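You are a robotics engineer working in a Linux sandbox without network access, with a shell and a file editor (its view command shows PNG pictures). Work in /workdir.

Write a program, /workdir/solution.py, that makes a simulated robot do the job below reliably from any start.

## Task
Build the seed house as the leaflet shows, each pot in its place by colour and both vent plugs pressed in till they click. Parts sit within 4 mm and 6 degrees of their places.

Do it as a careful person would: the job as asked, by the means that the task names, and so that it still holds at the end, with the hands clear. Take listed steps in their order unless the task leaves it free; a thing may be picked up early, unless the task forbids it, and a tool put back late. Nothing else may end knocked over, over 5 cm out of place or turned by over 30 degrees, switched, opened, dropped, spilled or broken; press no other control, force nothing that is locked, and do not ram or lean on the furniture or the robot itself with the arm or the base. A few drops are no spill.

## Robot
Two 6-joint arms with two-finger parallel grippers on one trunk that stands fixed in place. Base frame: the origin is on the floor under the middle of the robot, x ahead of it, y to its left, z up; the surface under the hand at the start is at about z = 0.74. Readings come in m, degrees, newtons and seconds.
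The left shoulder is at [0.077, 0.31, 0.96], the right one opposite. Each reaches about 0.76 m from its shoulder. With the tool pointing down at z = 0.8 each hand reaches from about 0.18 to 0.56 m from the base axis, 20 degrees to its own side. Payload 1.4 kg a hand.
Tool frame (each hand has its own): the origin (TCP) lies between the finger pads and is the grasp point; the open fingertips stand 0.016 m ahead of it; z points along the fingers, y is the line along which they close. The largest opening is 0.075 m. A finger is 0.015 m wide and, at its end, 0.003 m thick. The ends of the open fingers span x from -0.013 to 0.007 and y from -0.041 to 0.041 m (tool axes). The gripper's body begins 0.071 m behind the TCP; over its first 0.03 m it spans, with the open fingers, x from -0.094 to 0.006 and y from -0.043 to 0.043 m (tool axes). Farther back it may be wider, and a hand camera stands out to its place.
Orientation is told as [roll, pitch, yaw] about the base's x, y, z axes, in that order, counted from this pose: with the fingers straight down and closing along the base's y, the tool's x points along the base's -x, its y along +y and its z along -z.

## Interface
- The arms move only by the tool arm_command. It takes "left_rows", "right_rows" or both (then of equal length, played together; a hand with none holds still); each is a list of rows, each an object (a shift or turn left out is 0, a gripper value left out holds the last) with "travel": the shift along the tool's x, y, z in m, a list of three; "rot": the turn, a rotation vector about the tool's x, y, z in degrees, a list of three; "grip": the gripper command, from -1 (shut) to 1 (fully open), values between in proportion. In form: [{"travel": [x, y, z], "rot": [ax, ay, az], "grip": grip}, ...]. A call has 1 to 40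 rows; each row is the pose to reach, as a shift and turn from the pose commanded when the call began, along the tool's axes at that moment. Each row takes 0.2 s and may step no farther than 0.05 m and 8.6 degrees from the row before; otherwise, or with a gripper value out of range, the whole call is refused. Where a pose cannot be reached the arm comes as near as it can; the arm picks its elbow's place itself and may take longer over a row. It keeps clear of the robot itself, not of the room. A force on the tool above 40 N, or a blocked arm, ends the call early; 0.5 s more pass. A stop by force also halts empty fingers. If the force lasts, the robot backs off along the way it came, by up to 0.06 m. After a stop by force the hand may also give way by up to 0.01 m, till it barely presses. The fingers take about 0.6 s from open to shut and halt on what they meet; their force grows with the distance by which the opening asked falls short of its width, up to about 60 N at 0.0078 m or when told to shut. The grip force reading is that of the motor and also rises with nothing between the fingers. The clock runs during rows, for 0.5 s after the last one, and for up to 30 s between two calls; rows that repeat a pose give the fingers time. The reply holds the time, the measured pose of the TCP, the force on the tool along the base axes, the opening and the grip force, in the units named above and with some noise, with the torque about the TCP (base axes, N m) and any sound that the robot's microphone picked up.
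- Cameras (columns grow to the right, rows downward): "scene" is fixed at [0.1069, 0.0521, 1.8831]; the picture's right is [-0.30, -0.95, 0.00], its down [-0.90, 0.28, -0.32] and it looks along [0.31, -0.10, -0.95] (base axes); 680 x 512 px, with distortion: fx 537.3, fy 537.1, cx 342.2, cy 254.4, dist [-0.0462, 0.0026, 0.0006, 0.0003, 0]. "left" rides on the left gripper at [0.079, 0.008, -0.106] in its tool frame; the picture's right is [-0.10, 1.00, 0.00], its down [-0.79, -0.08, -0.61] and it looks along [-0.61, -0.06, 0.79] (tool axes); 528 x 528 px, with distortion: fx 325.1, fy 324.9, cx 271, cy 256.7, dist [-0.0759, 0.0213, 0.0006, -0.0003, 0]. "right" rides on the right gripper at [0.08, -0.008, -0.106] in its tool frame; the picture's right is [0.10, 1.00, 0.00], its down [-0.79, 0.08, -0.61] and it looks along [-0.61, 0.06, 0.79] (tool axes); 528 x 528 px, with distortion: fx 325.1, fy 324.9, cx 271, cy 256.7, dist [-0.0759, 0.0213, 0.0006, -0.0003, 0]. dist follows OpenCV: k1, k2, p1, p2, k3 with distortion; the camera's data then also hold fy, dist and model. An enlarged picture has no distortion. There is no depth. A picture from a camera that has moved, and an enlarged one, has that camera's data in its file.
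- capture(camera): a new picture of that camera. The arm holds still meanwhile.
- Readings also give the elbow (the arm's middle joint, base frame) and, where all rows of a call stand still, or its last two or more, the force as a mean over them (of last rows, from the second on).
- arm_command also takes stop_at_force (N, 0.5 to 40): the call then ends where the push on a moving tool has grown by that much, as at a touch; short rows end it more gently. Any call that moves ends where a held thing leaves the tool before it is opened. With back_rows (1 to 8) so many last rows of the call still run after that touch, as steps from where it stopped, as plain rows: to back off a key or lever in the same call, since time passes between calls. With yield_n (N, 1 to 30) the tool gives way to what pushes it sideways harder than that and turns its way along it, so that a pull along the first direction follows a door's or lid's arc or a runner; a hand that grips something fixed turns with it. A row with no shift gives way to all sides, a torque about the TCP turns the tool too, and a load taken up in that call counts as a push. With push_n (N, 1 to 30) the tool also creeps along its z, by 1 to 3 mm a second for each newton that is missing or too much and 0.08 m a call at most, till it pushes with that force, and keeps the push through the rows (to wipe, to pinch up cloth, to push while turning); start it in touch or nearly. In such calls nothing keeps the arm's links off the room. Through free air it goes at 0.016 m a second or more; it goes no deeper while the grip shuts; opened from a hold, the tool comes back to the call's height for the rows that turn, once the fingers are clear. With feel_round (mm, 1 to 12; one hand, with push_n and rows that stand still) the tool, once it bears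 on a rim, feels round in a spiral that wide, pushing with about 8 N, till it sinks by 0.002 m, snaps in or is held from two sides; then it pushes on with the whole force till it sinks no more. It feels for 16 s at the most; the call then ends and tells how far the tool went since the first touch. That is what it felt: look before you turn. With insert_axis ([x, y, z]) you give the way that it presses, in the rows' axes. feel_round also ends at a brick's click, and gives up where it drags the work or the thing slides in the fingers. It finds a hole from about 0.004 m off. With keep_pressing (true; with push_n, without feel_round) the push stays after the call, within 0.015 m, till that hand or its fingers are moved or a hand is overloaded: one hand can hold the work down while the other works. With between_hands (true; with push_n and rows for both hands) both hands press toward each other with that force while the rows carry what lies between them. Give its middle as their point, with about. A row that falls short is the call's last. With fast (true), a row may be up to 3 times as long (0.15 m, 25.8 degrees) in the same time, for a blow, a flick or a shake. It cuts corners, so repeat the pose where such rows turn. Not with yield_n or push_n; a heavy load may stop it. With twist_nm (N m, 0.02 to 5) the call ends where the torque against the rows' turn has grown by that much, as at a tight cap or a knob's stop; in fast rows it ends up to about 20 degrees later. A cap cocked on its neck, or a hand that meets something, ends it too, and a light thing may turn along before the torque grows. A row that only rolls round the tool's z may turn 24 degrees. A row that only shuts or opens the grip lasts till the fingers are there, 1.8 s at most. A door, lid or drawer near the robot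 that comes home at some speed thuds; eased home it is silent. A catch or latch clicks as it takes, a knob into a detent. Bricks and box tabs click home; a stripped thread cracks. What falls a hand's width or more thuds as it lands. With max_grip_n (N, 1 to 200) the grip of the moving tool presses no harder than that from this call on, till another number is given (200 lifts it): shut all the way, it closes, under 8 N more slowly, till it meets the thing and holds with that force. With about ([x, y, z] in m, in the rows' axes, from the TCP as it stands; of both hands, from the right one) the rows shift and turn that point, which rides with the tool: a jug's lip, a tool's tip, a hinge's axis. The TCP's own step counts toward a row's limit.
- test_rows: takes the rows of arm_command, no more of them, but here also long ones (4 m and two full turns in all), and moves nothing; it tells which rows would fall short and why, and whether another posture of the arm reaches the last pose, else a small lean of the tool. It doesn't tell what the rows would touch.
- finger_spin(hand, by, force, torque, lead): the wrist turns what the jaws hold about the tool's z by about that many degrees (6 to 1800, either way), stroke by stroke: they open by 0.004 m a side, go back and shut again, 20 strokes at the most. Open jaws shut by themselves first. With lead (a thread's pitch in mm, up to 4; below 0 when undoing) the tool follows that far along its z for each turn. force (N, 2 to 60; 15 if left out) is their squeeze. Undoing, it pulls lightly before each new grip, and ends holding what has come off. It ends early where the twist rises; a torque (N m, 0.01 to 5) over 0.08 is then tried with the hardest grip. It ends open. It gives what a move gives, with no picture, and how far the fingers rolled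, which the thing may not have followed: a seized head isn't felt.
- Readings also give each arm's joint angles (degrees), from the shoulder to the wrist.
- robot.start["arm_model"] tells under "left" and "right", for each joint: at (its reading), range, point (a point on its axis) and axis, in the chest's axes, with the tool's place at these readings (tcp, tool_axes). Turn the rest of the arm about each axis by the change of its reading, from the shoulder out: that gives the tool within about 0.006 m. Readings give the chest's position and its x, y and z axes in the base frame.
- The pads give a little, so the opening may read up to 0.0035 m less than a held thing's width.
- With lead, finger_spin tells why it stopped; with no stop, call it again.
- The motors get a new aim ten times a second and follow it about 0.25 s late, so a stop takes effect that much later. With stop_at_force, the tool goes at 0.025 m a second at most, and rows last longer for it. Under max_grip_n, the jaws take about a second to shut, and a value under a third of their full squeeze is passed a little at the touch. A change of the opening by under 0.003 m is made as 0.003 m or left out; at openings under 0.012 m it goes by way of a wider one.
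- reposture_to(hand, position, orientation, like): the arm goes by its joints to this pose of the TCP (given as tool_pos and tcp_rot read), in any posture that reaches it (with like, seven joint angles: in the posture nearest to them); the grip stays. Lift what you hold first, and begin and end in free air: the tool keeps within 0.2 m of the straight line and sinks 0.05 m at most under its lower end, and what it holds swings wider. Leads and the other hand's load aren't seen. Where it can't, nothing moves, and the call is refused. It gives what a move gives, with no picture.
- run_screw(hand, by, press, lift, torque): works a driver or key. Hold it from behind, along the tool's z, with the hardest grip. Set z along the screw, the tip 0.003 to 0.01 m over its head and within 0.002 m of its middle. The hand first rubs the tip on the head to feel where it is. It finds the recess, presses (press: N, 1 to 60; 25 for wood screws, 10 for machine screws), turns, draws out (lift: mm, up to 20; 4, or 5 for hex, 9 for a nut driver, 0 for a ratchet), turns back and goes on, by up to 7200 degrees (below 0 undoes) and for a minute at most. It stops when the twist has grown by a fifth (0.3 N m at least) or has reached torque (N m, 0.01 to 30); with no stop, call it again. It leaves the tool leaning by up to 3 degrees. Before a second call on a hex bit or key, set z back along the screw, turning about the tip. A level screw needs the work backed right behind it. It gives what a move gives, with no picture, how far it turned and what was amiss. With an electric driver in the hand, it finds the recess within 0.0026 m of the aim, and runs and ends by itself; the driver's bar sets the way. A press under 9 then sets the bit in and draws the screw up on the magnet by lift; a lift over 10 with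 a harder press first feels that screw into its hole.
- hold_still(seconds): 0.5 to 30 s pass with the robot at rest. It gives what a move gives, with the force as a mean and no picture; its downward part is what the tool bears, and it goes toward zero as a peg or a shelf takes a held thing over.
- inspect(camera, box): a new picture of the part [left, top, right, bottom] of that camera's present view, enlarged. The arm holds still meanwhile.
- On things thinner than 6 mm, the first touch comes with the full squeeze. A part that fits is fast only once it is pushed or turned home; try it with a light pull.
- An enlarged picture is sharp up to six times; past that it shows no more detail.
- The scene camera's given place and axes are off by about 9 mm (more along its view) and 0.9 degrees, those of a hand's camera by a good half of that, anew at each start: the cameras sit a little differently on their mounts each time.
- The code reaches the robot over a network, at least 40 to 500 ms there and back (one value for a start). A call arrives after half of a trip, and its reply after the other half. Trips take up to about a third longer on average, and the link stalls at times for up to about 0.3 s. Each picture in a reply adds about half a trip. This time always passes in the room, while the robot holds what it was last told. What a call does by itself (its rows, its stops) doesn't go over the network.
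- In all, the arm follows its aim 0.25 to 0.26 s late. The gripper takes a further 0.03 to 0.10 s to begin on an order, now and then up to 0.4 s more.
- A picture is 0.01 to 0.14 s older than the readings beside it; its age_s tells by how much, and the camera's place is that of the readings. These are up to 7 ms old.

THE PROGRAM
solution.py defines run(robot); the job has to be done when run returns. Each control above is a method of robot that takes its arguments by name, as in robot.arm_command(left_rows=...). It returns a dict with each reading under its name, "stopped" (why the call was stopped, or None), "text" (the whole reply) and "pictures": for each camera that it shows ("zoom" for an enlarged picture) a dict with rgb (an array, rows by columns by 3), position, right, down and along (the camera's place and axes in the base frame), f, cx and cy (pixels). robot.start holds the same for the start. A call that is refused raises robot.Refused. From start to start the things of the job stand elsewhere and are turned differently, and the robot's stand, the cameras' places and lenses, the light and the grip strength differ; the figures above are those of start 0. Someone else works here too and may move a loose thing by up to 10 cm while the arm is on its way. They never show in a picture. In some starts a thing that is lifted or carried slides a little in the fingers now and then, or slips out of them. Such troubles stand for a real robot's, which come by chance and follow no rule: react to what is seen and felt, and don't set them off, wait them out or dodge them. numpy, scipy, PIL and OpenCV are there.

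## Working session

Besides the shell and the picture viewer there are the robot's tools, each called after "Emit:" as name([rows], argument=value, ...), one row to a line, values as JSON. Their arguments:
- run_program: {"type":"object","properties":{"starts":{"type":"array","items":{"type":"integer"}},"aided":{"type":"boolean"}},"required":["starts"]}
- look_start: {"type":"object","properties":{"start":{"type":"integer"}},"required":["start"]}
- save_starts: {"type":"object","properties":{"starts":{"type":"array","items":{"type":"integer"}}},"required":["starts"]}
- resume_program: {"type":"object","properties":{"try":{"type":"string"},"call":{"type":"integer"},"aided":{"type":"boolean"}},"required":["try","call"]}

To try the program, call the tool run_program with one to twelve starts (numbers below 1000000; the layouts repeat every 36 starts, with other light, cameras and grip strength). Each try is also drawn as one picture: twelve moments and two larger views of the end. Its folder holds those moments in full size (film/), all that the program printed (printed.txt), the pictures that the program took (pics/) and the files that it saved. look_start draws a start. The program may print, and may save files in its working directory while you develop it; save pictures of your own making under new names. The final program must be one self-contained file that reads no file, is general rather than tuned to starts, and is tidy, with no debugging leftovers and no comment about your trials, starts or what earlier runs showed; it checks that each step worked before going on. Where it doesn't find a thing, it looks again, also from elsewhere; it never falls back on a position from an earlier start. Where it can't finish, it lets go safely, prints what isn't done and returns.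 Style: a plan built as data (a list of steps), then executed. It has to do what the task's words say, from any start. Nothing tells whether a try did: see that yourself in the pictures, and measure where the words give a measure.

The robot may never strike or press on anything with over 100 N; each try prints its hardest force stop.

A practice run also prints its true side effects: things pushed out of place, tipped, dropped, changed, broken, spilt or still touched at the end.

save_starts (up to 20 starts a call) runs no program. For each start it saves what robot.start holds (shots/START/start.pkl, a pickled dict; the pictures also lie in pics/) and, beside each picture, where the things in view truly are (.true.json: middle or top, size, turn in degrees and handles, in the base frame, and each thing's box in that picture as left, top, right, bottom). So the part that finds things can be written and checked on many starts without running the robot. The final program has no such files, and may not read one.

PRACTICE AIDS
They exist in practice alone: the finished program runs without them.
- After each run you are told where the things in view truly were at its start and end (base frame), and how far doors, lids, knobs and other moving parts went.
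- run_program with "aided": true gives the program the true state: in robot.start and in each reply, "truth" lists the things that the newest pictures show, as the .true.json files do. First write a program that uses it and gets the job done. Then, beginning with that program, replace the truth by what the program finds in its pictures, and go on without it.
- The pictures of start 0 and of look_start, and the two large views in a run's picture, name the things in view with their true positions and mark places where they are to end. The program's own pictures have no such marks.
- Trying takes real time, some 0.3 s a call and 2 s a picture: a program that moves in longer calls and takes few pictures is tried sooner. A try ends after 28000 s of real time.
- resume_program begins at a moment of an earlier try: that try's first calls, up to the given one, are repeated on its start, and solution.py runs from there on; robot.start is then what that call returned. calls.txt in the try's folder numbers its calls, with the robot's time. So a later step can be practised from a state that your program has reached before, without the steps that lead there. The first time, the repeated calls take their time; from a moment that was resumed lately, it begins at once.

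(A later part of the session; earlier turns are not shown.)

```bash
cd /workdir; cat src/d_*.py src/e_*.py
```

```text
# ---------------------------------------------------------------- pictures and edge fitting

LINEAR_LIGHT = (np.arange(256, dtype=np.float32) / 255) ** 2.2
TINTS = {'green': lambda r, g, b: (g > 0.96 * r + 3) & (g > b + 4 + 0.06 * g),
         'red': lambda r, g, b: (r > 1.9 * g + 15) & (g - b < 0.1 * r),
         'white': lambda r, g, b: np.minimum(r, b) > np.maximum(0.7 * np.maximum(r, g), 60),
         'wood': lambda r, g, b: (r > 1.15 * b) & (g - b > 0.35 * (r - b)) & (r > g)}


class Picture:
    """A picture together with its lens and its camera's pose in the room."""

    def __init__(self, data):
        self.rgb = np.ascontiguousarray(data['rgb'], np.uint8)
        self.size = np.array(self.rgb.shape[1::-1])
        self.focal = np.array([data['f'], data.get('fy', data['f'])])
        self.middle = np.array([data['cx'], data['cy']])
        self.lens = np.array(data.get('dist', np.zeros(5)), float)
        self.pose = shift(*data['position'])
        axes = np.array([data['right'], data['down'], data['along']]).T
        self.pose[:3, :3] = Rotation.from_matrix(axes).as_matrix()
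        self.doubt = np.zeros((6, 6))
        self.blinds = []
        self.maps = {}

    def move(self, correction):
        self.pose, self.blinds = correction @ self.pose, placed(self.blinds, correction)

    def project(self, points):
        """Pixels of points in the room; what the lens cannot see lands far outside."""
        local = apply(inverse(self.pose), points)
        flat = local[..., :2] / np.maximum(local[..., 2:], 1e-6)
        square = (flat ** 2).sum(-1, keepdims=True)
        k1, k2, p1, p2, _ = self.lens
        skew = np.array([p2, p1])
        bent = flat * (1 + k1 * square + k2 * square ** 2 + 2 * (flat @ skew)[..., None])
        return np.where(square < 2.5, (bent + square * skew) * self.focal + self.middle, -1e4)

    def rays(self, pixels):
        matrix = np.diag([*self.focal, 1])
        matrix[:2, 2] = self.middle
        flat = cv2.undistortPoints(np.array(pixels, float).reshape(-1, 1, 2), matrix, self.lens)
        return np.c_[flat[:, 0], np.ones(len(flat))] @ self.pose[:3, :3].T

    def covers(self, pixels, margin=3):
        return ((pixels > margin) & (pixels < self.size - 1 - margin)).all(-1)

    def tint(self, name):
        """A map that is 1 where the picture has this tint, -1 where not, 0 where it cannot tell."""
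        if name not in self.maps:
            colour = cv2.GaussianBlur(self.rgb, (0, 0), 0.8).astype(np.float32).transpose(2, 0, 1)
            hits = cv2.dilate(np.uint8(TINTS[name](*colour)), np.ones((3, 3)))
            pixels = np.stack(np.meshgrid(*[np.arange(4, side, 8) for side in self.size]), -1)
            eye = self.pose[:3, 3]
            blind = hidden(eye, eye + 0.4 * unit(self.rays(pixels)), self.blinds)
            blind = cv2.resize(np.uint8(blind).reshape(pixels.shape[:2]) * 255, self.size)
            self.maps[name] = np.int8(2 * hits - 1.0) * np.pad(blind[1:-1, 1:-1] == 0, 1)
        return self.maps[name]

    def edge_strength(self, pixels, layers, blur):
        """How strong the edges near these pixels are, in one of eight directions each."""
        scale = max(1, int(blur / 1.4))
        if blur not in self.maps:
            image = self.rgb.astype(np.float32)
            light = image.mean(2, keepdims=True)
            tones = np.dstack([0.8 * (image - light), light]) / np.sqrt(light + 12)
            tones = cv2.GaussianBlur(tones, (0, 0), max(0.7, blur / 2.5))
            right, down = (cv2.Sobel(tones, -1, i, 1 - i) * max(1, blur / 2.5) for i in (1, 0))
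            rr, rd, dd = (right * right).sum(2), (right * down).sum(2), (down * down).sum(2)
            strength, angle = (rr + dd) / (rr + dd + 6), np.arctan2(2 * rd, rr - dd)
            maps = [strength * np.exp(3 * np.cos(angle - np.float32(k * np.pi / 4)) - 3)
                    for k in range(8)]
            maps = np.array([cv2.GaussianBlur(m, (0, 0), blur * 0.8)[::scale, ::scale]
                             for m in maps])
            self.maps[blur] = (maps - 0.7 * maps.mean(0)).astype(np.float16)
        maps = self.maps[blur]
        cells = np.clip(np.round(pixels / scale), 0, np.array(maps.shape[:0:-1]) - 1).astype(int)
        return maps[layers, cells[..., 1], cells[..., 0]] * self.covers(pixels).astype(float)


def sample(image, pixels, method=cv2.INTER_LINEAR):
    pixels = pixels.astype(np.float32)
    return cv2.remap(image, pixels[..., 0], pixels[..., 1], method,
                     borderMode=cv2.BORDER_REPLICATE)


def hidden(eye, points, solids):
    """Which of the points the solids hide from the eye."""
    result = np.zeros(len(points), bool)
    for solid in solids:
        room = solid[:, 3] - solid[:, :3] @ eye
        rate = (points - eye) @ solid[:, :3].T
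        cross = room / np.where(np.abs(rate) < 1e-12, 1e-12, rate)
        enter = np.where(rate < -1e-12, cross, 0).max(1)
        leave = np.where(rate >= -1e-12, cross, 1).min(1)
        result |= (np.maximum(enter, 0) < np.minimum(leave, 1))
    return result


def visible_edges(picture, shape, pose, blinds, margin=3):
    eye = picture.pose[:3, 3]
    edges = shape.seen_edges(apply(inverse(pose), eye))
    edges = edges[picture.covers(picture.project(apply(pose, edges[:, :3])), margin)]
    solids = [*placed(shape.solids, pose, -0.0001), *picture.blinds, *blinds]
    return edges[~hidden(eye, apply(pose, edges[:, :3]), solids)]


def edge_motion(picture, pose, edges):
    """Pixels of edge points, their normals, and how a twist moves them along those."""
    pixels = picture.project(apply(pose, edges[:, :3]))
    along = unit(picture.project(apply(pose, edges[:, :3] + 1e-5 * edges[:, 3:])) - pixels)
    normals = along[:, ::-1] * [-1, 1]
    moved = picture.project(apply(pose @ twist(1e-6 * np.eye(6)), edges[:, :3]))
    return pixels, normals, 1e6 * ((moved - pixels) * normals).sum(-1).T


def edge_offsets(picture, pixels, normals, reach):
    """How far along its normal each pixel lies from the likeliest edge, and how clear that is."""
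    steps = np.arange(-reach - 2, reach + 2.01, 0.5)
    lines = pixels[:, None] + steps[:, None] * normals[:, None]
    beside = normals[:, None, ::-1] * [-1, 1]
    linear = LINEAR_LIGHT[picture.rgb]
    profile = sum(sample(linear, lines + k * beside, cv2.INTER_CUBIC) for k in (-1, 0, 1)) / 3
    change = norm(profile[:, 3:] - profile[:, :-3])
    level = np.maximum(profile[:, 4:-1] + profile[:, 1:-4], 0).mean(2) / 2
    steps = (steps[3:] + steps[:-3])[1:-1] / 2
    before, here, after = change[:, :-2], change[:, 1:-1], change[:, 2:]
    clear = here ** 2 / (here ** 2 + 0.015 * (level + 0.006) ** 1.5)
    clear *= (here >= before) & (here > after)
    rows, peak = np.arange(len(pixels)), np.argmax(clear * np.exp(-(steps / reach) ** 2), 1)
    before, here, after = before[rows, peak], here[rows, peak], after[rows, peak]
    between = (before - after) / np.minimum(before - 2 * here + after, -1e-6) / 4
    return steps[peak] + np.clip(between, -0.25, 0.25), clear[rows, peak]


@dataclass
class Fit:
    pose: np.ndarray
    information: np.ndarray  # what the edges alone tell about a twist of the pose
    agreement: float         # share of the visible edge points that lie on an edge
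    points: int


def search_pose(picture, shape, pose, doubt, blinds, random):
    """Anneals a swarm of poses drawn from the doubt onto the picture's edges."""
    edges = visible_edges(picture, shape, pose, blinds, margin=-20)
    if len(edges) < 12:
        return pose
    edges = edges[random.permutation(len(edges))[:160]]
    _, normals, motion = edge_motion(picture, pose, edges)
    layers = np.round(np.arctan2(normals[:, 1], normals[:, 0]) * 8 / np.pi).astype(int) % 8
    root = np.linalg.cholesky(doubt + 1e-12 * np.eye(6))
    sizes, axes = np.linalg.eigh(root.T @ motion.T @ motion @ root / len(edges))
    root, sizes = root @ axes, np.sqrt(np.maximum(sizes, 1e-6))
    swarm = random.normal(size=(2500 if sizes[-1] > 5 else 600, 6))
    for blur in [blur for blur in (8, 5, 3, 2, 1.3, 1) if blur < max(sizes[-1] / 1.5, 1.5)]:
        for _ in range(2):
            pixels = picture.project(apply(pose @ twist(swarm @ root.T), edges[:, :3]))
            score = picture.edge_strength(pixels, layers, blur).mean(1)
            score = score / max(score.max(), 1e-3) - 0.008 * (swarm ** 2).sum(1)
            best = swarm[np.argsort(-score)[:40]]
            jitter = random.normal(size=(12, 40, 6)) * np.minimum(0.45 * blur / sizes, 0.4)
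            swarm = np.vstack([best, *(best + jitter)])
    return pose @ twist(root @ swarm[0])


def fit_pose(pictures, shape, guess, doubt, blinds=()):
    """Fits a shape to pictures taken from one place, starting from a doubtful guess."""
    pose = search_pose(pictures[0], shape, guess, doubt, blinds, np.random.default_rng(0))
    prior = np.linalg.inv(doubt + 1e-12 * np.eye(6))
    for reach in (3, 3, 2, 2, 1.5, 1.5):
        if reach > 1.5:
            seen = [visible_edges(picture, shape, pose, blinds) for picture in pictures]
        if sum(map(len, seen)) < 12:
            return Fit(guess, np.zeros((6, 6)), 0.0, 0)
        rows = []
        for picture, edges in zip(pictures, seen):
            if len(edges):
                pixels, normals, motion = edge_motion(picture, pose, edges)
                zoom = (picture.focal[0] / pictures[0].focal[0]) ** 0.6
                offsets, clear = edge_offsets(picture, pixels, normals, round(2 * reach * zoom) / 2)
                rows.append(np.c_[motion / zoom, offsets / zoom, clear])
        rows = np.vstack(rows)
        motion, offsets, clear = rows[:, :6], rows[:, 6], rows[:, 7]
        away, step = untwist(inverse(guess) @ pose), np.zeros(6)
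        for _ in range(4):
            weights = clear / (1 + ((offsets - motion @ step) / (0.25 * reach)) ** 2) ** 2
            information = motion.T * weights @ motion / 0.7 ** 2
            pull = motion.T @ (weights * offsets) / 0.7 ** 2 - prior @ away
            step = np.linalg.solve(information + prior, pull)
        pose = pose @ twist(step)
    good = (np.abs(offsets - motion @ step) < 0.7) & (clear > 0.4)
    return Fit(pose, information, good.mean(), len(good))


# ---------------------------------------------------------------- one arm: calibration and motion

CAMERA_MOUNT = {'left': twist([0.0794, 0.0078, -0.1063, -0.4965, -0.5476, 1.6028]),
                'right': twist([0.0795, -0.0078, -0.1068, -0.5336, -0.4838, 1.4161])}
# The errors of an arm: joint zeros (6), sag of shoulder and elbow (2), play of the swing joint (1),
# the camera's seat on the hand (6) and the shoulder's place (3).
ERROR_MEAN = np.r_[np.zeros(6), 0.02, 0.19, -0.16, np.zeros(9)]
ERROR_SPREAD = np.r_[0.55, 0.15, 0.2, 2.2, 1.5, 2.6, 0.03, 0.17, 0.05,
                     0.003, 0.003, 0.0056, [0.005] * 3, 0.0012, 0.001, 0.0008]
CAMERA_ERRORS = slice(9, 15)
JOINT_NOISE = np.array([0.06, 0.06, 0.06, 0.08, 0.08, 0.08])


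def true_root(side, errors):
    """Where the shoulder seems to be: the tool's place reads true in one posture."""
    posture = np.array([0.6 * SIDE[side], 26.5, 65.3, 88.2, 0, -13.5 * SIDE[side]])
    right, wrong = forward(np.zeros(3), np.array([posture, posture + errors[:6]]))[:, :3, 3]
    return shoulder(side) + [-0.0026, 0.0015 * SIDE[side], -0.0016] + errors[15:] + right - wrong


def true_joints(errors, read, lead=0.0):
    """Where the joints are when they read so; lead (-1 to 1) is the way the swing last went."""
    joints = read + errors[:6]
    joints[..., 0] += errors[8] * lead
    joints[..., 1:3] += errors[6:8] * (gravity_load(read) - [8.5, 5.2])
    return joints


def stride(first, second):
    """Distance and angle between poses."""
    step = untwist(inverse(first) @ second)
    return norm(step[..., :3]), np.degrees(norm(step[..., 3:]))


class Arm:
    """Moves and looks in true room coordinates, learning its own errors from a landmark."""

    def __init__(self, robot, side):
        self.robot, self.side = robot, side
        self.prior, self.prior_root = ERROR_MEAN.copy(), np.diag(ERROR_SPREAD)
        self.learn(np.zeros(18), np.eye(18))
        self.sightings = []
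        self.load, self.in_hand, self.taken_from, self.lead = None, None, None, 0.0
        self.note(robot.start)
        self.aim = self.read.copy()

    def learn(self, values, doubt):
        """Takes on new errors, given in units of their prior spread."""
        self.errors = self.prior + self.prior_root @ values
        self.error_doubt = self.prior_root @ doubt @ self.prior_root.T
        self.root = true_root(self.side, self.errors)
        self.mount = CAMERA_MOUNT[self.side] @ twist(self.errors[CAMERA_ERRORS])

    def note(self, reply):
        tool = shift(*reply[f'{self.side}_tool_pos'])
        tool[:3, :3] = Rotation.from_euler('xyz', reply[f'{self.side}_tcp_rot'], True).as_matrix()
        self.read = backward(shoulder(self.side), tool @ DOWN)
        self.opening = reply[f'{self.side}_grip_width']
        self.reply = reply

    def tool_at(self, joints):
        return forward(self.root, joints)

    def joints_for(self, tool):
        return backward(self.root, tool)

    @property
    def joints(self):
        return true_joints(self.errors, self.read, self.lead)

    @property
    def tool(self):
        return self.tool_at(self.joints)

    def readings_for(self, joints):
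        read = joints - self.errors[:6]
        for _ in range(2):
            read = read + joints - true_joints(self.errors, read)
        return read

    def camera(self, errors, read, lead):
        tool = forward(true_root(self.side, errors), true_joints(errors, read, lead))
        return tool @ CAMERA_MOUNT[self.side] @ twist(errors[CAMERA_ERRORS])

    def camera_motion(self, read, lead):
        """How the camera's pose changes with each of the errors."""
        pose = self.camera(self.errors, read, lead)
        moved = [self.camera(self.errors + step, read, lead) for step in 1e-5 * np.eye(18)]
        return 1e5 * np.moveaxis(untwist(inverse(pose) @ np.array(moved)), 0, -1)

    def jitter(self):
        """Covariance of the camera's pose that no calibration takes away."""
        poses = self.tool_at(self.joints + np.diag(JOINT_NOISE)) @ self.mount
        steps = untwist(inverse(self.tool @ self.mount) @ poses)
        return steps.T @ steps

    def ignorance(self, joints):
        """How much a landmark seen from these joint angles would tell about the errors."""
        motion = self.camera_motion(joints, 0) / np.array([0.001] * 3 + [0.003] * 3)[:, None]
        return np.linalg.slogdet(np.eye(6) + motion @ self.error_doubt @ motion.swapaxes(-1, -2))[1]

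    def look(self, region=None):
        """A picture from the hand, or an enlarged region of it."""
        if region is None:
            picture = Picture(self.robot.capture(camera=self.side)['pictures'][self.side])
            self.read = backward(shoulder(self.side), picture.pose @ inverse(CAMERA_MOUNT[self.side]))
        else:
            reply = self.robot.inspect(camera=self.side, box=[float(edge) for edge in region])
            picture = Picture(reply['pictures']['zoom'])
        told = forward(shoulder(self.side), self.read) @ CAMERA_MOUNT[self.side]
        picture.pose = self.tool @ self.mount @ inverse(told) @ picture.pose
        motion = self.camera_motion(self.read, self.lead)
        picture.doubt = motion @ self.error_doubt @ motion.T + self.jitter()
        picture.blinds = placed(gripper_solids(self.opening), self.tool, 0.0015)
        return picture

    def solids(self):
        """What of this arm may hide things from the other hand's camera."""
        frames = link_frames(self.root, self.joints)
        return (placed(gripper_solids(self.opening) + WRIST_SOLIDS, frames[-1], 0.003)
                + placed([box((FOREARM + 0.12, 0.08, 0.09), FOREARM / 2, 0, 0.015)], frames[2]))

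    def find_fingers(self, picture):
        """Learns how the camera sits on the hand from the open fingers in its picture."""
        picture.pose, picture.blinds = CAMERA_MOUNT[self.side], []
        carry = adjoint(picture.pose)
        doubt = np.diag(ERROR_SPREAD[CAMERA_ERRORS] ** 2)
        fit = fit_pose([picture], finger_shape(), np.eye(4), carry @ doubt @ carry.T)
        if fit.agreement < 0.6:
            return False
        doubt = np.linalg.inv(carry.T @ fit.information @ carry + np.linalg.inv(doubt))
        doubt += spread(0.0004, 0.0005, 0.1, 0.1)
        self.prior[CAMERA_ERRORS] = untwist(inverse(fit.pose @ picture.pose) @ picture.pose)
        self.prior_root[CAMERA_ERRORS, CAMERA_ERRORS] = np.linalg.cholesky(doubt)
        self.learn(np.zeros(18), np.eye(18))
        return True

    def sight(self, picture, fit):
        """Notes how the landmark was seen."""
        seen = inverse(picture.pose) @ fit.pose
        carry = adjoint(inverse(seen))
        doubt = (np.linalg.inv(fit.information) * 2 + carry @ self.jitter() @ carry.T
                 + spread(0.0001, 0.0003, 0.1, 0.03))
        self.sightings.append((self.read, self.lead, seen, np.linalg.inv(np.linalg.cholesky(doubt))))

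    def reset_aim(self):
        """Makes the robot's commanded pose a known one, right where the hand is."""
        tool = forward(shoulder(self.side), self.read)
        angles = Rotation.from_matrix((tool @ DOWN)[:3, :3]).as_euler('xyz', True)
        self.aim = self.read.copy()
        self.note(self.robot.reposture_to(hand=self.side, position=tool[:3, 3].tolist(),
                                          orientation=angles.tolist()))

    def send(self, aims, opening=None):
        """Plays joint aims as rows, one each 0.2 s."""
        aims = np.vstack([self.aim, aims])
        swing = self.read[0]
        poses = self.tool_at(aims)
        far, angle = stride(poses[:-1], poses[1:])
        pieces = np.ceil(np.maximum(far / 0.047, angle / 8.1) + 1e-9).astype(int)
        aims = np.vstack([np.linspace(a, b, n + 1)[1:] for a, b, n in zip(aims, aims[1:], pieces)])
        grip = {} if opening is None else {'grip': float(np.clip(2 * opening / OPENING - 1, -1, 1))}
        for chunk in np.array_split(aims, (len(aims) + 39) // 40):
            steps = untwist(inverse(self.tool_at(self.aim)) @ self.tool_at(chunk))
            rows = [{'travel': step[:3].tolist(), 'rot': np.degrees(step[3:]).tolist(), **grip}
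                    for step in steps]
            self.note(self.robot.arm_command(**{f'{self.side}_rows': rows}))
            self.aim = chunk[-1]
            cause = self.reply['stopped'] or 'out of reach' * ('out of reach' in self.reply['text'])
            if cause:
                self.reset_aim()
                raise Trouble(f'the {self.side} arm fell short: {cause}')
        if np.abs(aims[:, 0] - swing).max() > 2 * FRICTION_LAG[0]:
            self.lead = np.clip((self.aim[0] - self.read[0]) / 0.15, -1, 1)
        else:
            self.lead = np.clip(self.lead - (self.read[0] - swing) / ERROR_MEAN[8], -1, 1)

    def paced(self, path, speed):
        """Joint angles along a path, one set per row, easing in and out."""
        poses = self.tool_at(path)
        far, angle = stride(poses[:-1], poses[1:])
        cost = np.r_[0, np.cumsum(np.maximum(far, angle * 0.0045) + 1e-9)]
        count = int(cost[-1] / (0.2 * speed)) + 2
        time = np.arange(1, count + 1) / count
        along = cost[-1] * (time - 0.05 * np.sin(2 * np.pi * time))
        return np.stack([np.interp(along, cost, joint) for joint in path.T], 1)

    def leading(self, joints):
        """Aims that run ahead of the wanted joint angles by the lag that friction causes."""
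        reads, last = self.readings_for(joints), self.readings_for(self.joints)
        lead, aims = np.clip((self.aim - self.read) / FRICTION_LAG, -1, 1), []
        for read in reads:
            lead, last = np.clip(lead + (read - last) / 0.12, -1, 1), read
            aims.append(read + lead * (FRICTION_LAG - self.errors[8] * np.eye(6)[0]))
        return np.array(aims)

    def follow(self, paths, speed=0.16, opening=None, rest=1):
        """Runs along joint paths, pausing between them."""
        rows = [self.paced(path, speed) for path in paths]
        joints = np.vstack([part for leg in rows for part in (leg, leg[-1:])] + [rows[-1][-1]] * rest)
        self.send(self.leading(joints), opening)

    def line(self, start, end):
        """Joint path that takes the tool straight from one pose to another."""
        steps = np.linspace(0, 1, 21)[:, None] * untwist(inverse(start) @ end)
        return self.joints_for(start @ twist(steps))

    def slide_to(self, tool, speed=0.06):
        self.follow([self.line(self.tool, tool)], speed, rest=2)

    def set_fingers(self, opening):
        self.send([self.aim] * 2, opening)

    def holds(self):
        return 0.35 * self.load.kind.width < self.opening < self.load.kind.opening - 0.012


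def calibrate(arms, landmark):
    """Refits the arms' errors to all their sightings of a thing on the table; returns its pose."""
    data = [[np.array(column) for column in zip(*arm.sightings)] for arm in arms]

    def stands(values):
        return standing(*(values[-3:] * [0.01, 0.01, 1]))

    def misfit(values):
        rows = [values[:-3]]
        for arm, own, (read, lead, seen, weight) in zip(arms, values[:-3].reshape(-1, 18), data):
            poses = arm.camera(arm.prior + arm.prior_root @ own, read, lead) @ seen
            off = (weight @ untwist(inverse(stands(values)) @ poses)[..., None])[..., 0]
            rows.append((off / (1 + norm(off)[:, None] ** 2 / 30) ** 0.3).ravel())
        return np.concatenate(rows)

    start = np.r_[np.zeros(18 * len(arms)), landmark[:2, 3] / 0.01, heading(landmark)]
    result = least_squares(misfit, start, method='lm', max_nfev=25 * len(start))
    doubt = np.linalg.inv(result.jac.T @ result.jac)
    for index, arm in enumerate(arms):
        own = slice(18 * index, 18 * index + 18)
        arm.learn(result.x[own], doubt[own, own])
    return stands(result.x)
```

```bash
cd /workdir; cat src/f_*.py; cat src/j_*.py
```

```text
# ---------------------------------------------------------------- kinds of parts, and the table

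@dataclass
class Block:
    """A box, with rounded upright edges, that the arms keep away from."""
    size: tuple
    z: float = 0.0
    rounding: float = 0.0

    def distance(self, points):
        beyond = np.abs(points - [0, 0, self.z + self.size[2] / 2]) - np.array(self.size) / 2
        x, y, z = beyond[..., 0] + self.rounding, beyond[..., 1] + self.rounding, beyond[..., 2]
        flat = np.hypot(np.maximum(x, 0), np.maximum(y, 0)) + np.minimum(np.maximum(x, y), 0)
        flat -= self.rounding
        return np.hypot(np.maximum(flat, 0), np.maximum(z, 0)) + np.minimum(np.maximum(flat, z), 0)

    def balls(self):
        if self.rounding:
            points = np.vstack([circle(self.rounding, z=self.z + z, count=10)
                                for z in (0, self.size[2])])
        else:
            points = np.vstack([box_edges(self.size, 0.022, z=self.z)[:, :3]] + [
                rectangle(*self.size[:2], z=self.z + z) for z in (0, self.size[2])])
        return np.c_[points[:, :3], np.zeros(len(points))]


@dataclass(eq=False)
class Kind:
    name: str
    shape: Shape
    blocks: list
    turns: int = 1        # it looks the same after a full turn divided by this
    width: float = 0.0    # the least between fingers that hold it
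    opening: float = 0.0  # of the fingers that come to it or leave it
    depth: float = 0.0    # how far it sinks into its place
    play: tuple = ()      # how closely it is lined up for that: along, across (m), yaw (degrees)
    grips: np.ndarray = field(default_factory=lambda: np.zeros((0, 4, 4)))

    @property
    def round(self):
        return self.turns > 4

    def alike(self, pose):
        """All poses in which the part would look as it does in this one."""
        return pose @ turn('z', np.arange(self.turns) * 360 / self.turns)

    def balls(self):
        return np.vstack([block.balls() for block in self.blocks])

    def gripped_at(self, points, leans, yaw=0):
        """Adds the grips at these points, leaning along the fingers' faces, that fit the part."""
        grips = np.array([shift(*point) @ turn('z', yaw) @ turn('y', -lean) @ DOWN
                          for point in points for lean in leans])
        balls = hand_balls(self.opening)
        room = np.min([block.distance(apply(grips, balls[:, :3])) - balls[:, 3]
                       for block in self.blocks], (0, 2))
        self.grips = np.concatenate([self.grips, grips[room > 0.0015]])
        return self


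def pane_kind(name, length):
    offsets = np.arange(-3, 4) * (length / 2 - 0.045) / 3
    kind = Kind(name, pane_shape(length), [Block((length, PANE_THICKNESS, PANE_HEIGHT))], 2,
                PANE_THICKNESS, 0.022, 0.1017, (0.002, 0.0007, 0.05 / length))
    return kind.gripped_at([(x, 0, PANE_HEIGHT - 0.012) for x in offsets], range(-30, 46, 5))


def fixture(name, size):
    return Kind(name, Shape(box_edges(size, 0.007), [box(size)]), [Block(size)])


BASE = Kind('base', base_shape(), [Block(BASE_SIZE)], 2, 0.028, 0.046)
BASE.grips = np.array([web @ turn('y', -lean) @ DOWN for lean in range(0, 41, 5) for web in (
    standing(0, 0, 0, 0.033), standing(0.032, 0.032, 90, 0.033), standing(-0.032, -0.032, 90, 0.033))])
POT = Kind('pot', pot_shape(), [Block((0.044, 0.044, 0.046), 0, 0.022)], 24, 0.042, 0.062, 0.018,
           (0.002, 0.002, 90)).gripped_at([(0, 0, 0.039)], range(-10, 61, 5))
POST = Kind('post', post_shape(), [Block(POST_SIZE)], 4, 0.0195, 0.040, 0.0223, (0.001, 0.001, 1.5)
            ).gripped_at([(0, 0, 0.105)], range(-20, 51, 5))
LONG_PANE, SHORT_PANE = pane_kind('long pane', 0.198), pane_kind('short pane', 0.138)
ROOF = Kind('roof', roof_shape(), [Block(ROOF_SIZE), Block(HANDLE_SIZE, ROOF_SIZE[2])], 2, 0.0136,
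            0.072, 0.008, (0.001, 0.001, 0.4))
ROOF.gripped_at([(0, 0, 0.0315)], range(-20, 51, 5)).gripped_at([(0, 0, 0.0315)], range(0, 51, 5), 90)
PLUG = Kind('plug', plug_shape(), [Block((0.036, 0.036, 0.009), 0, 0.018),
                                   Block((0.022, 0.022, 0.016), 0.009, 0.011)], 24, 0.021, 0.040,
            0.006, (0.001, 0.001, 90)).gripped_at([(0, 0, 0.028)], range(-10, 21, 5)
                                                  ).gripped_at([(-0.006, 0, 0.0265)], range(25, 56, 5))
GOOD_FIT = 0.42
ON_TABLE = spread(0.003, 0.0007, 0.3, 1.5)


@dataclass(eq=False)
class Thing:
    kind: Kind
    pose: np.ndarray
    hue: float = 0.0
    colour: str = ''
    built_in: bool = False
    clicked: bool = False
    lost: bool = False

    def __str__(self):
        return f'{self.colour} {self.kind.name}'.strip()

    def missing(self):
        """Notes that the thing has to be looked for, and gives the trouble to raise."""
        self.lost = True
        return Trouble(f'the {self} is not where it was')

    def distance(self, points):
        local = apply(inverse(self.pose), points)
        return np.min([block.distance(local) for block in self.kind.blocks], 0)


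PARKED = np.array([40, -5, 108, 65, 0, 0])


def arm_balls(arm, joints, opening, carried=None):
    """Middles and radii of balls over the arm, the hand and what it carries."""
    frames = link_frames(arm.root, joints)
    hand = hand_balls(opening) if carried is None else np.vstack([hand_balls(opening), carried])
    fore = [(x, 0, ELBOW_RISE) for x in np.linspace(0.03, FOREARM + 0.01, 7)] + [(0, 0, 0)]
    middles = np.concatenate([apply(frames[-1], hand[:, :3]), apply(frames[2], fore),
                              apply(frames[3], [(0.03, 0, 0), (0.07, 0, 0.03)]),
                              apply(frames[1], [(0, 0, z) for z in (0, 0.07, 0.14, 0.2)])], -2)
    return middles, np.r_[hand[:, 3], [0.042] * 14]


class World:
    """What is known about the things on the table, and how to move the arms among them."""

    def __init__(self, robot):
        self.robot = robot
        self.arms = {side: Arm(robot, side) for side in SIDE}
        self.things = [Thing(fixture('platform', (0.27, 0.87, 0.08)), shift(0.025, 0, 0.8)),
                       Thing(fixture('mast', (0.08, 0.08, 0.7)), shift(-0.04, 0, 0.88))]
        self.base, self.table = None, None
        self.random = np.random.default_rng(0)

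    def all(self, kind):
        return [thing for thing in self.things if thing.kind is kind]

    def other(self, arm):
        return self.arms['left' if arm.side == 'right' else 'right']

    def loaded_arm(self):
        return next((arm for arm in self.arms.values() if arm.load), None)

    def resting(self, but=()):
        held = [arm.load for arm in self.arms.values()]
        return [thing for thing in self.things if thing not in held and thing not in but]

    def carried_balls(self, arm):
        if arm.load is not None:
            balls = arm.load.kind.balls()
            return np.c_[apply(arm.in_hand, balls[:, :3]), balls[:, 3]]

    def gaps(self, arm, joints, opening, carried=None, but=()):
        """Distances from the arm to the table and to each thing, for each set of joint angles."""
        middles, radii = arm_balls(arm, joints, opening, carried)
        gaps = [(middles[..., 2] - radii).min(1) - TABLE]
        for thing in self.resting(but):
            near = np.flatnonzero((thing.distance(middles[:, ::6]) - radii[::6]).min(1) < 0.11)
            gaps.append(np.full(len(joints), 0.06))
            gaps[-1][near] = (thing.distance(middles[near]) - radii).min(1)
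        return np.minimum(gaps, 0.06)

    def clearance(self, arm, joints, opening, carried=None):
        return np.minimum(self.gaps(arm, joints, opening, carried).min(0),
                          self.arms_gap(arm, joints, self.other(arm).joints))

    def arms_gap(self, arm, joints, their_joints):
        """Distance to the other arm, less a margin for the fingers and for both arms' errors."""
        ours, radii = arm_balls(arm, joints, OPENING)
        theirs, sizes = arm_balls(self.other(arm), their_joints, OPENING)
        gaps = norm(ours[:, radii > 0, None] - theirs[sizes > 0]) - sizes[sizes > 0]
        return (gaps - radii[radii > 0, None]).min((1, 2)) - 0.035

    def route(self, arm, goal, opening):
        """Straight joint paths, by way of at most two corners, that keep clear of everything."""
        start, carried = arm.joints, self.carried_balls(arm)
        ends = self.clearance(arm, np.array([start, goal]), opening, carried)

        def leg(first, second):
            count = int(np.abs(second - first) @ [0.5, 0.5, 0.4, 0.3, 0.3, 0.15] / 1.2) + 3
            return np.linspace(first, second, count)

        def safe(path):
            tips = arm.tool_at(path)[:, :3, 3]
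            wanted = np.min([end + 0.2 * norm(tips - arm.tool_at(joints)[:3, 3]) - 0.003
                             for end, joints in zip(ends, (start, goal))], 0)
            return all((self.clearance(arm, path[first::4], opening, carried)
                        > np.minimum(wanted, 0.022)[first::4]).all()
                       for first in range(min(4, len(path))))

        def raised(joints, height):
            pose = shift(z=height) @ arm.tool_at(joints)
            options = arm.joints_for(np.array([
                shift(*(-back * unit((pose[:3, 3] - arm.root) * [1, 1, 0]))) @ pose
                for back in (0, 0.03, 0.06, 0.1)]))
            return np.clip(options[np.argmax(options[:, 2] > 30)], JOINT_LOW + 5, JOINT_HIGH - 5)

        ways = [[]]
        for height in (0.04, 0.08, 0.13, 0.19):
            up, over = raised(start, height), raised(goal, height)
            ways += [[up], [over], [raised((start + goal) / 2, height)], [up, over]]
        for _ in range(60):
            ways.append([np.clip(raised(end, self.random.uniform(0.02, 0.2))
                                 + self.random.normal(size=6) * 10, JOINT_LOW + 5, JOINT_HIGH - 5)
                         for end in (start, goal)])
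        for way in ways:
            corners = [start, *way, goal]
            legs = [leg(a, b) for a, b in zip(corners, corners[1:])]
            if all(safe(path) for path in legs):
                return legs
        return None

    def travel(self, arm, goal, opening=None):
        """Takes the arm to these joint angles through free air."""
        legs = self.route(arm, goal, max(opening or 0, arm.opening))
        if not legs:
            raise Trouble(f'the {arm.side} arm finds no free way')
        arm.follow(legs, opening=opening, rest=2)

    def park(self, arm):
        """Takes the arm out of the other's way."""
        goal = PARKED * [SIDE[arm.side], 1, 1, 1, 1, 1]
        if np.abs(arm.joints - goal).max() > 8:
            self.travel(arm, goal)

    def blinds(self, but):
        """Solids of all things but some."""
        return [solid for thing in self.things if thing not in but
                for solid in placed(thing.kind.shape.solids, thing.pose, 0.001)]

    def look(self, arm, close_ups=()):
        """A picture from the hand, followed by enlargements around groups of points."""
        pictures = [arm.look()]
        for points in close_ups:
            pixels = pictures[0].project(points)
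            half = np.clip(np.ptp(pixels, axis=0).max() / 2 + 12, 48, 200)
            middle = np.clip((pixels.min(0) + pixels.max(0)) / 2, half, pictures[0].size - 1 - half)
            pictures.append(arm.look([*middle - half, *middle + half]))
        other = self.other(arm)
        for picture in pictures:
            picture.blinds += other.solids()
        for holder in (arm, other):
            if holder.load:
                holder.load.pose = holder.tool @ holder.in_hand
        return pictures

    def measure(self, thing, pictures, doubt, guess=None):
        """Fits a thing where it is believed to be, allowing for the camera's own error."""
        guess = thing.pose if guess is None else guess
        carry = adjoint(inverse(guess) @ pictures[0].pose)
        doubt = doubt + carry @ pictures[0].doubt @ carry.T
        if thing.kind.round:
            doubt = doubt * np.outer(*[[1, 1, 1, 1, 1, 0]] * 2)
        return fit_pose(pictures, thing.kind.shape, guess, doubt, self.blinds([thing]))

    def register(self, pictures, doubt):
        """Corrects the pictures' pose by the base, which is taken to be where it is believed."""
        fit = self.measure(self.base, pictures, doubt)
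        if fit.agreement < GOOD_FIT:
            raise self.base.missing()
        carry = adjoint(inverse(pictures[0].pose) @ self.base.pose)
        doubt = carry @ np.linalg.inv(fit.information + 1e4 * np.eye(6)) @ carry.T
        for picture in pictures:
            picture.move(self.base.pose @ inverse(fit.pose))
            picture.doubt = doubt

    def move_house(self, pose):
        """Notes a new place of the base and of all that is built on it."""
        change = standing(*pose[:2, 3], heading(pose)) @ inverse(self.base.pose)
        for thing in self.things:
            if thing is self.base or thing.built_in:
                thing.pose = change @ thing.pose

    def viewpoints(self, arm, points, near, far):
        """Joint angles from which the hand's camera has all these points above its fingers."""
        around, down, spin, sideways, upward, distance = self.random.uniform(
            [0, 5, 0, -15, -30, near], [360, 70, 360, 15, -5, far], (20000, 6)).T
        cameras = (shift(*points.mean(0)) @ turn('z', around) @ turn('y', 180 + down)
                   @ shift(z=-distance) @ turn('z', spin) @ turn('x', upward) @ turn('y', sideways))
        local = apply(inverse(cameras), points)
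        right, below = local[..., 0] / local[..., 2], local[..., 1] / local[..., 2]
        framed = (np.abs(right) < 0.68) & (below > -0.68) & (below < 0.5 * np.abs(right) - 0.16)
        joints = arm.joints_for(cameras[framed.all(1)] @ inverse(arm.mount))
        return joints[joint_room(arm.readings_for(joints)) > 8]

    def go_to_see(self, arm, points, but=(), liking=None, near=0.2, far=0.5, their_path=None):
        """Takes the hand's camera to where it sees the points well, clear of the other arm's path.

        The liking scores joint angles together with the directions in which they look.
        """
        joints, other = self.viewpoints(arm, points, near, far), self.other(arm)
        eyes = (arm.tool_at(joints) @ arm.mount)[:, :3, 3]
        towards = points.mean(0) - eyes
        score = -10 * norm(towards) - np.abs(joints - arm.joints).max(1, initial=0) / 100
        score += liking(joints, unit(towards)) if liking else 0
        order = np.argsort(-score)[:400]
        order = order[self.clearance(arm, joints[order], arm.opening) > 0.025]
        for theirs in () if their_path is None else their_path:
            order = order[self.arms_gap(arm, joints[order], theirs) > 0.01]
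        blinds = self.blinds(but) + other.solids()
        order = sorted(order[:60], key=lambda i: 8 * hidden(eyes[i], points, blinds).mean() - score[i])
        for index in order[:8]:
            legs = self.route(arm, joints[index], arm.opening)
            if legs:
                return arm.follow(legs, rest=2)
        raise Trouble(f'the {arm.side} arm finds no place to look from')
# ---------------------------------------------------------------- the plan

def carry(world, transfer):
    """Takes the thing of a transfer in hand."""
    if not np.isfinite(transfer.cost):
        raise Trouble('no hand can take the part to its place')
    take(world, transfer.arm, transfer.thing, transfer.grip)


def put_aside(world, transfer):
    carry(world, transfer)
    set_down(world, transfer.arm, best_turn(world, transfer.arm, transfer.goal, False)[1])


def put_back(world, arm):
    thing = arm.load
    if thing.kind is BASE:
        let_go(arm)
        raise thing.missing()
    set_down(world, arm, arm.taken_from)


def place_base(world):
    """Slides the base to where the hands can build on it, after clearing its way."""
    jobs = [(step.kind, [place for _, place in step.places]) for step in PLAN
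            if step.places and not step.kind.round]
    if arm := world.loaded_arm():
        put_back(world, arm)
    for _ in range(3):
        site = choose_site(world, jobs[::-1])
        if site is None:
            return
        arm, grip, path = site
        for thing, blocking in in_the_way(world, path).items():
            if blocking:
                seat = raised(path[-1], 0.05 if thing.kind is POT else 0.13)
                put_aside(world, detour(world, thing, seat, path))
        slide_base(world, arm, grip, path)


def open_seats(world, kind, places):
    seats = [(colour, host_of(world, kind).pose @ place) for colour, place in places]
    return [(colour, seat) for colour, seat in seats if not any(
        thing.built_in and stride(thing.pose, seat)[0] < 0.015 for thing in world.all(kind))]


def fit_parts(world, kind, places):
    """Fills these places with parts of a kind, by way of the table where no hand can do it in one."""
    while seats := open_seats(world, kind, places):
        colour = seats[0][0]
        seats = [seat for wanted, seat in seats if wanted == colour]
        if arm := world.loaded_arm():
            cost, seat = min((best_turn(world, arm, seat, True) for seat in seats), key=lambda way: way[0])
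            if arm.load.colour == colour and np.isfinite(cost):
                insert(world, arm, seat)
            else:
                put_back(world, arm)
            continue
        things = [thing for thing in world.all(kind) if thing.colour == colour and not thing.built_in]
        transfer = next_transfer(world, things, seats)
        if transfer.cost > 1.5 and kind not in PANES:
            other = min((detour(world, thing, seats[0]) for thing in things), key=lambda way: way.cost)
            if other.cost + 1 < transfer.cost:
                put_aside(world, other)
                continue
        carry(world, transfer)
        insert(world, transfer.arm, best_turn(world, transfer.arm, transfer.goal, True)[1])


def press_plugs(world):
    pushes = np.array([shift(z=0.025) @ turn('y', -lean) @ DOWN @ shift(-0.001, 0, -0.0155)
                       for lean in (10, 15, 20)])
    for plug in world.all(PLUG):
        if not plug.clicked:
            costs = {arm: access(world, arm, plug, plug.pose, pushes) + awkwardness(pushes)
                     for arm in world.arms.values()}
            arm = min(costs, key=lambda arm: costs[arm].min())
            turned, push = np.unravel_index(np.argmin(costs[arm]), costs[arm].shape)
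            press(world, arm, plug, PLUG.alike(plug.pose)[turned] @ pushes[push])


def stand_clear(world):
    for arm in world.arms.values():
        world.park(arm)


@dataclass
class Step:
    text: str
    action: callable
    kind: Kind = None
    places: list = ()  # of a colour and a pose on the base or, for a plug, on the roof

    def carry_out(self, world):
        self.action(world, *[self.kind, self.places] * bool(self.places))


def pot_row(holes, colours):
    return [(colour, shift(x, y, 0.010)) for colour, (x, y) in zip(colours, holes)]


PLAN = [
    Step('find the parts', survey),
    Step('set the base within reach', place_base),
    Step('set the back row of pots', fit_parts, POT, pot_row(POT_HOLES[:3], ('blue', 'orange', 'yellow'))),
    Step('set the front row of pots', fit_parts, POT, pot_row(POT_HOLES[3:], ('yellow', 'blue', 'orange'))),
    Step('stand the posts in their sockets', fit_parts, POST, [('', shift(x, y, 0.0057)) for x, y in SOCKETS]),
    Step('slide the long panes in', fit_parts, LONG_PANE, [('', shift(0, y, 0.028)) for y in (-0.075, 0.075)]),
    Step('slide the short panes in', fit_parts, SHORT_PANE, [('', standing(x, 0, 90, 0.028)) for x in (-0.105, 0.105)]),
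    Step('put the roof on', fit_parts, ROOF, [('', shift(z=0.1227))]),
    Step('set the plugs in the vents', fit_parts, PLUG, [('', shift(x, y, 0.0062)) for x, y in VENTS]),
    Step('press the plugs till they click', press_plugs),
    Step('take the hands away', stand_clear)]


def recover(world):
    """Opens fingers that have lost their load and looks for all that has gone missing."""
    for arm in world.arms.values():
        arm.note(world.robot.hold_still(seconds=0.5))
        if arm.load is not None and not arm.holds():
            arm.load.lost = True
            let_go(arm)
    for thing in [thing for thing in world.things if thing.lost]:
        find_again(world, thing)


def attempt(world, step):
    """Carries out a step, recovering from troubles; gives the last of them if it fails."""
    trouble = None
    for _ in range(8):
        try:
            if trouble:
                recover(world)
            step.carry_out(world)
            return None
        except (Trouble, world.robot.Refused) as error:
            trouble = error
            print(f'{step.text}: {trouble}')
    return trouble


def give_up(world):
    with contextlib.suppress(Trouble, world.robot.Refused):
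        if arm := world.loaded_arm():
            put_back(world, arm)
    with contextlib.suppress(Trouble, world.robot.Refused):
        stand_clear(world)


def run(robot):
    world = World(robot)
    for index, step in enumerate(PLAN):
        if attempt(world, step):
            give_up(world)
            print('Not done:', '; '.join(step.text for step in PLAN[index:]))
            return
    print('The seed house is built.')
```

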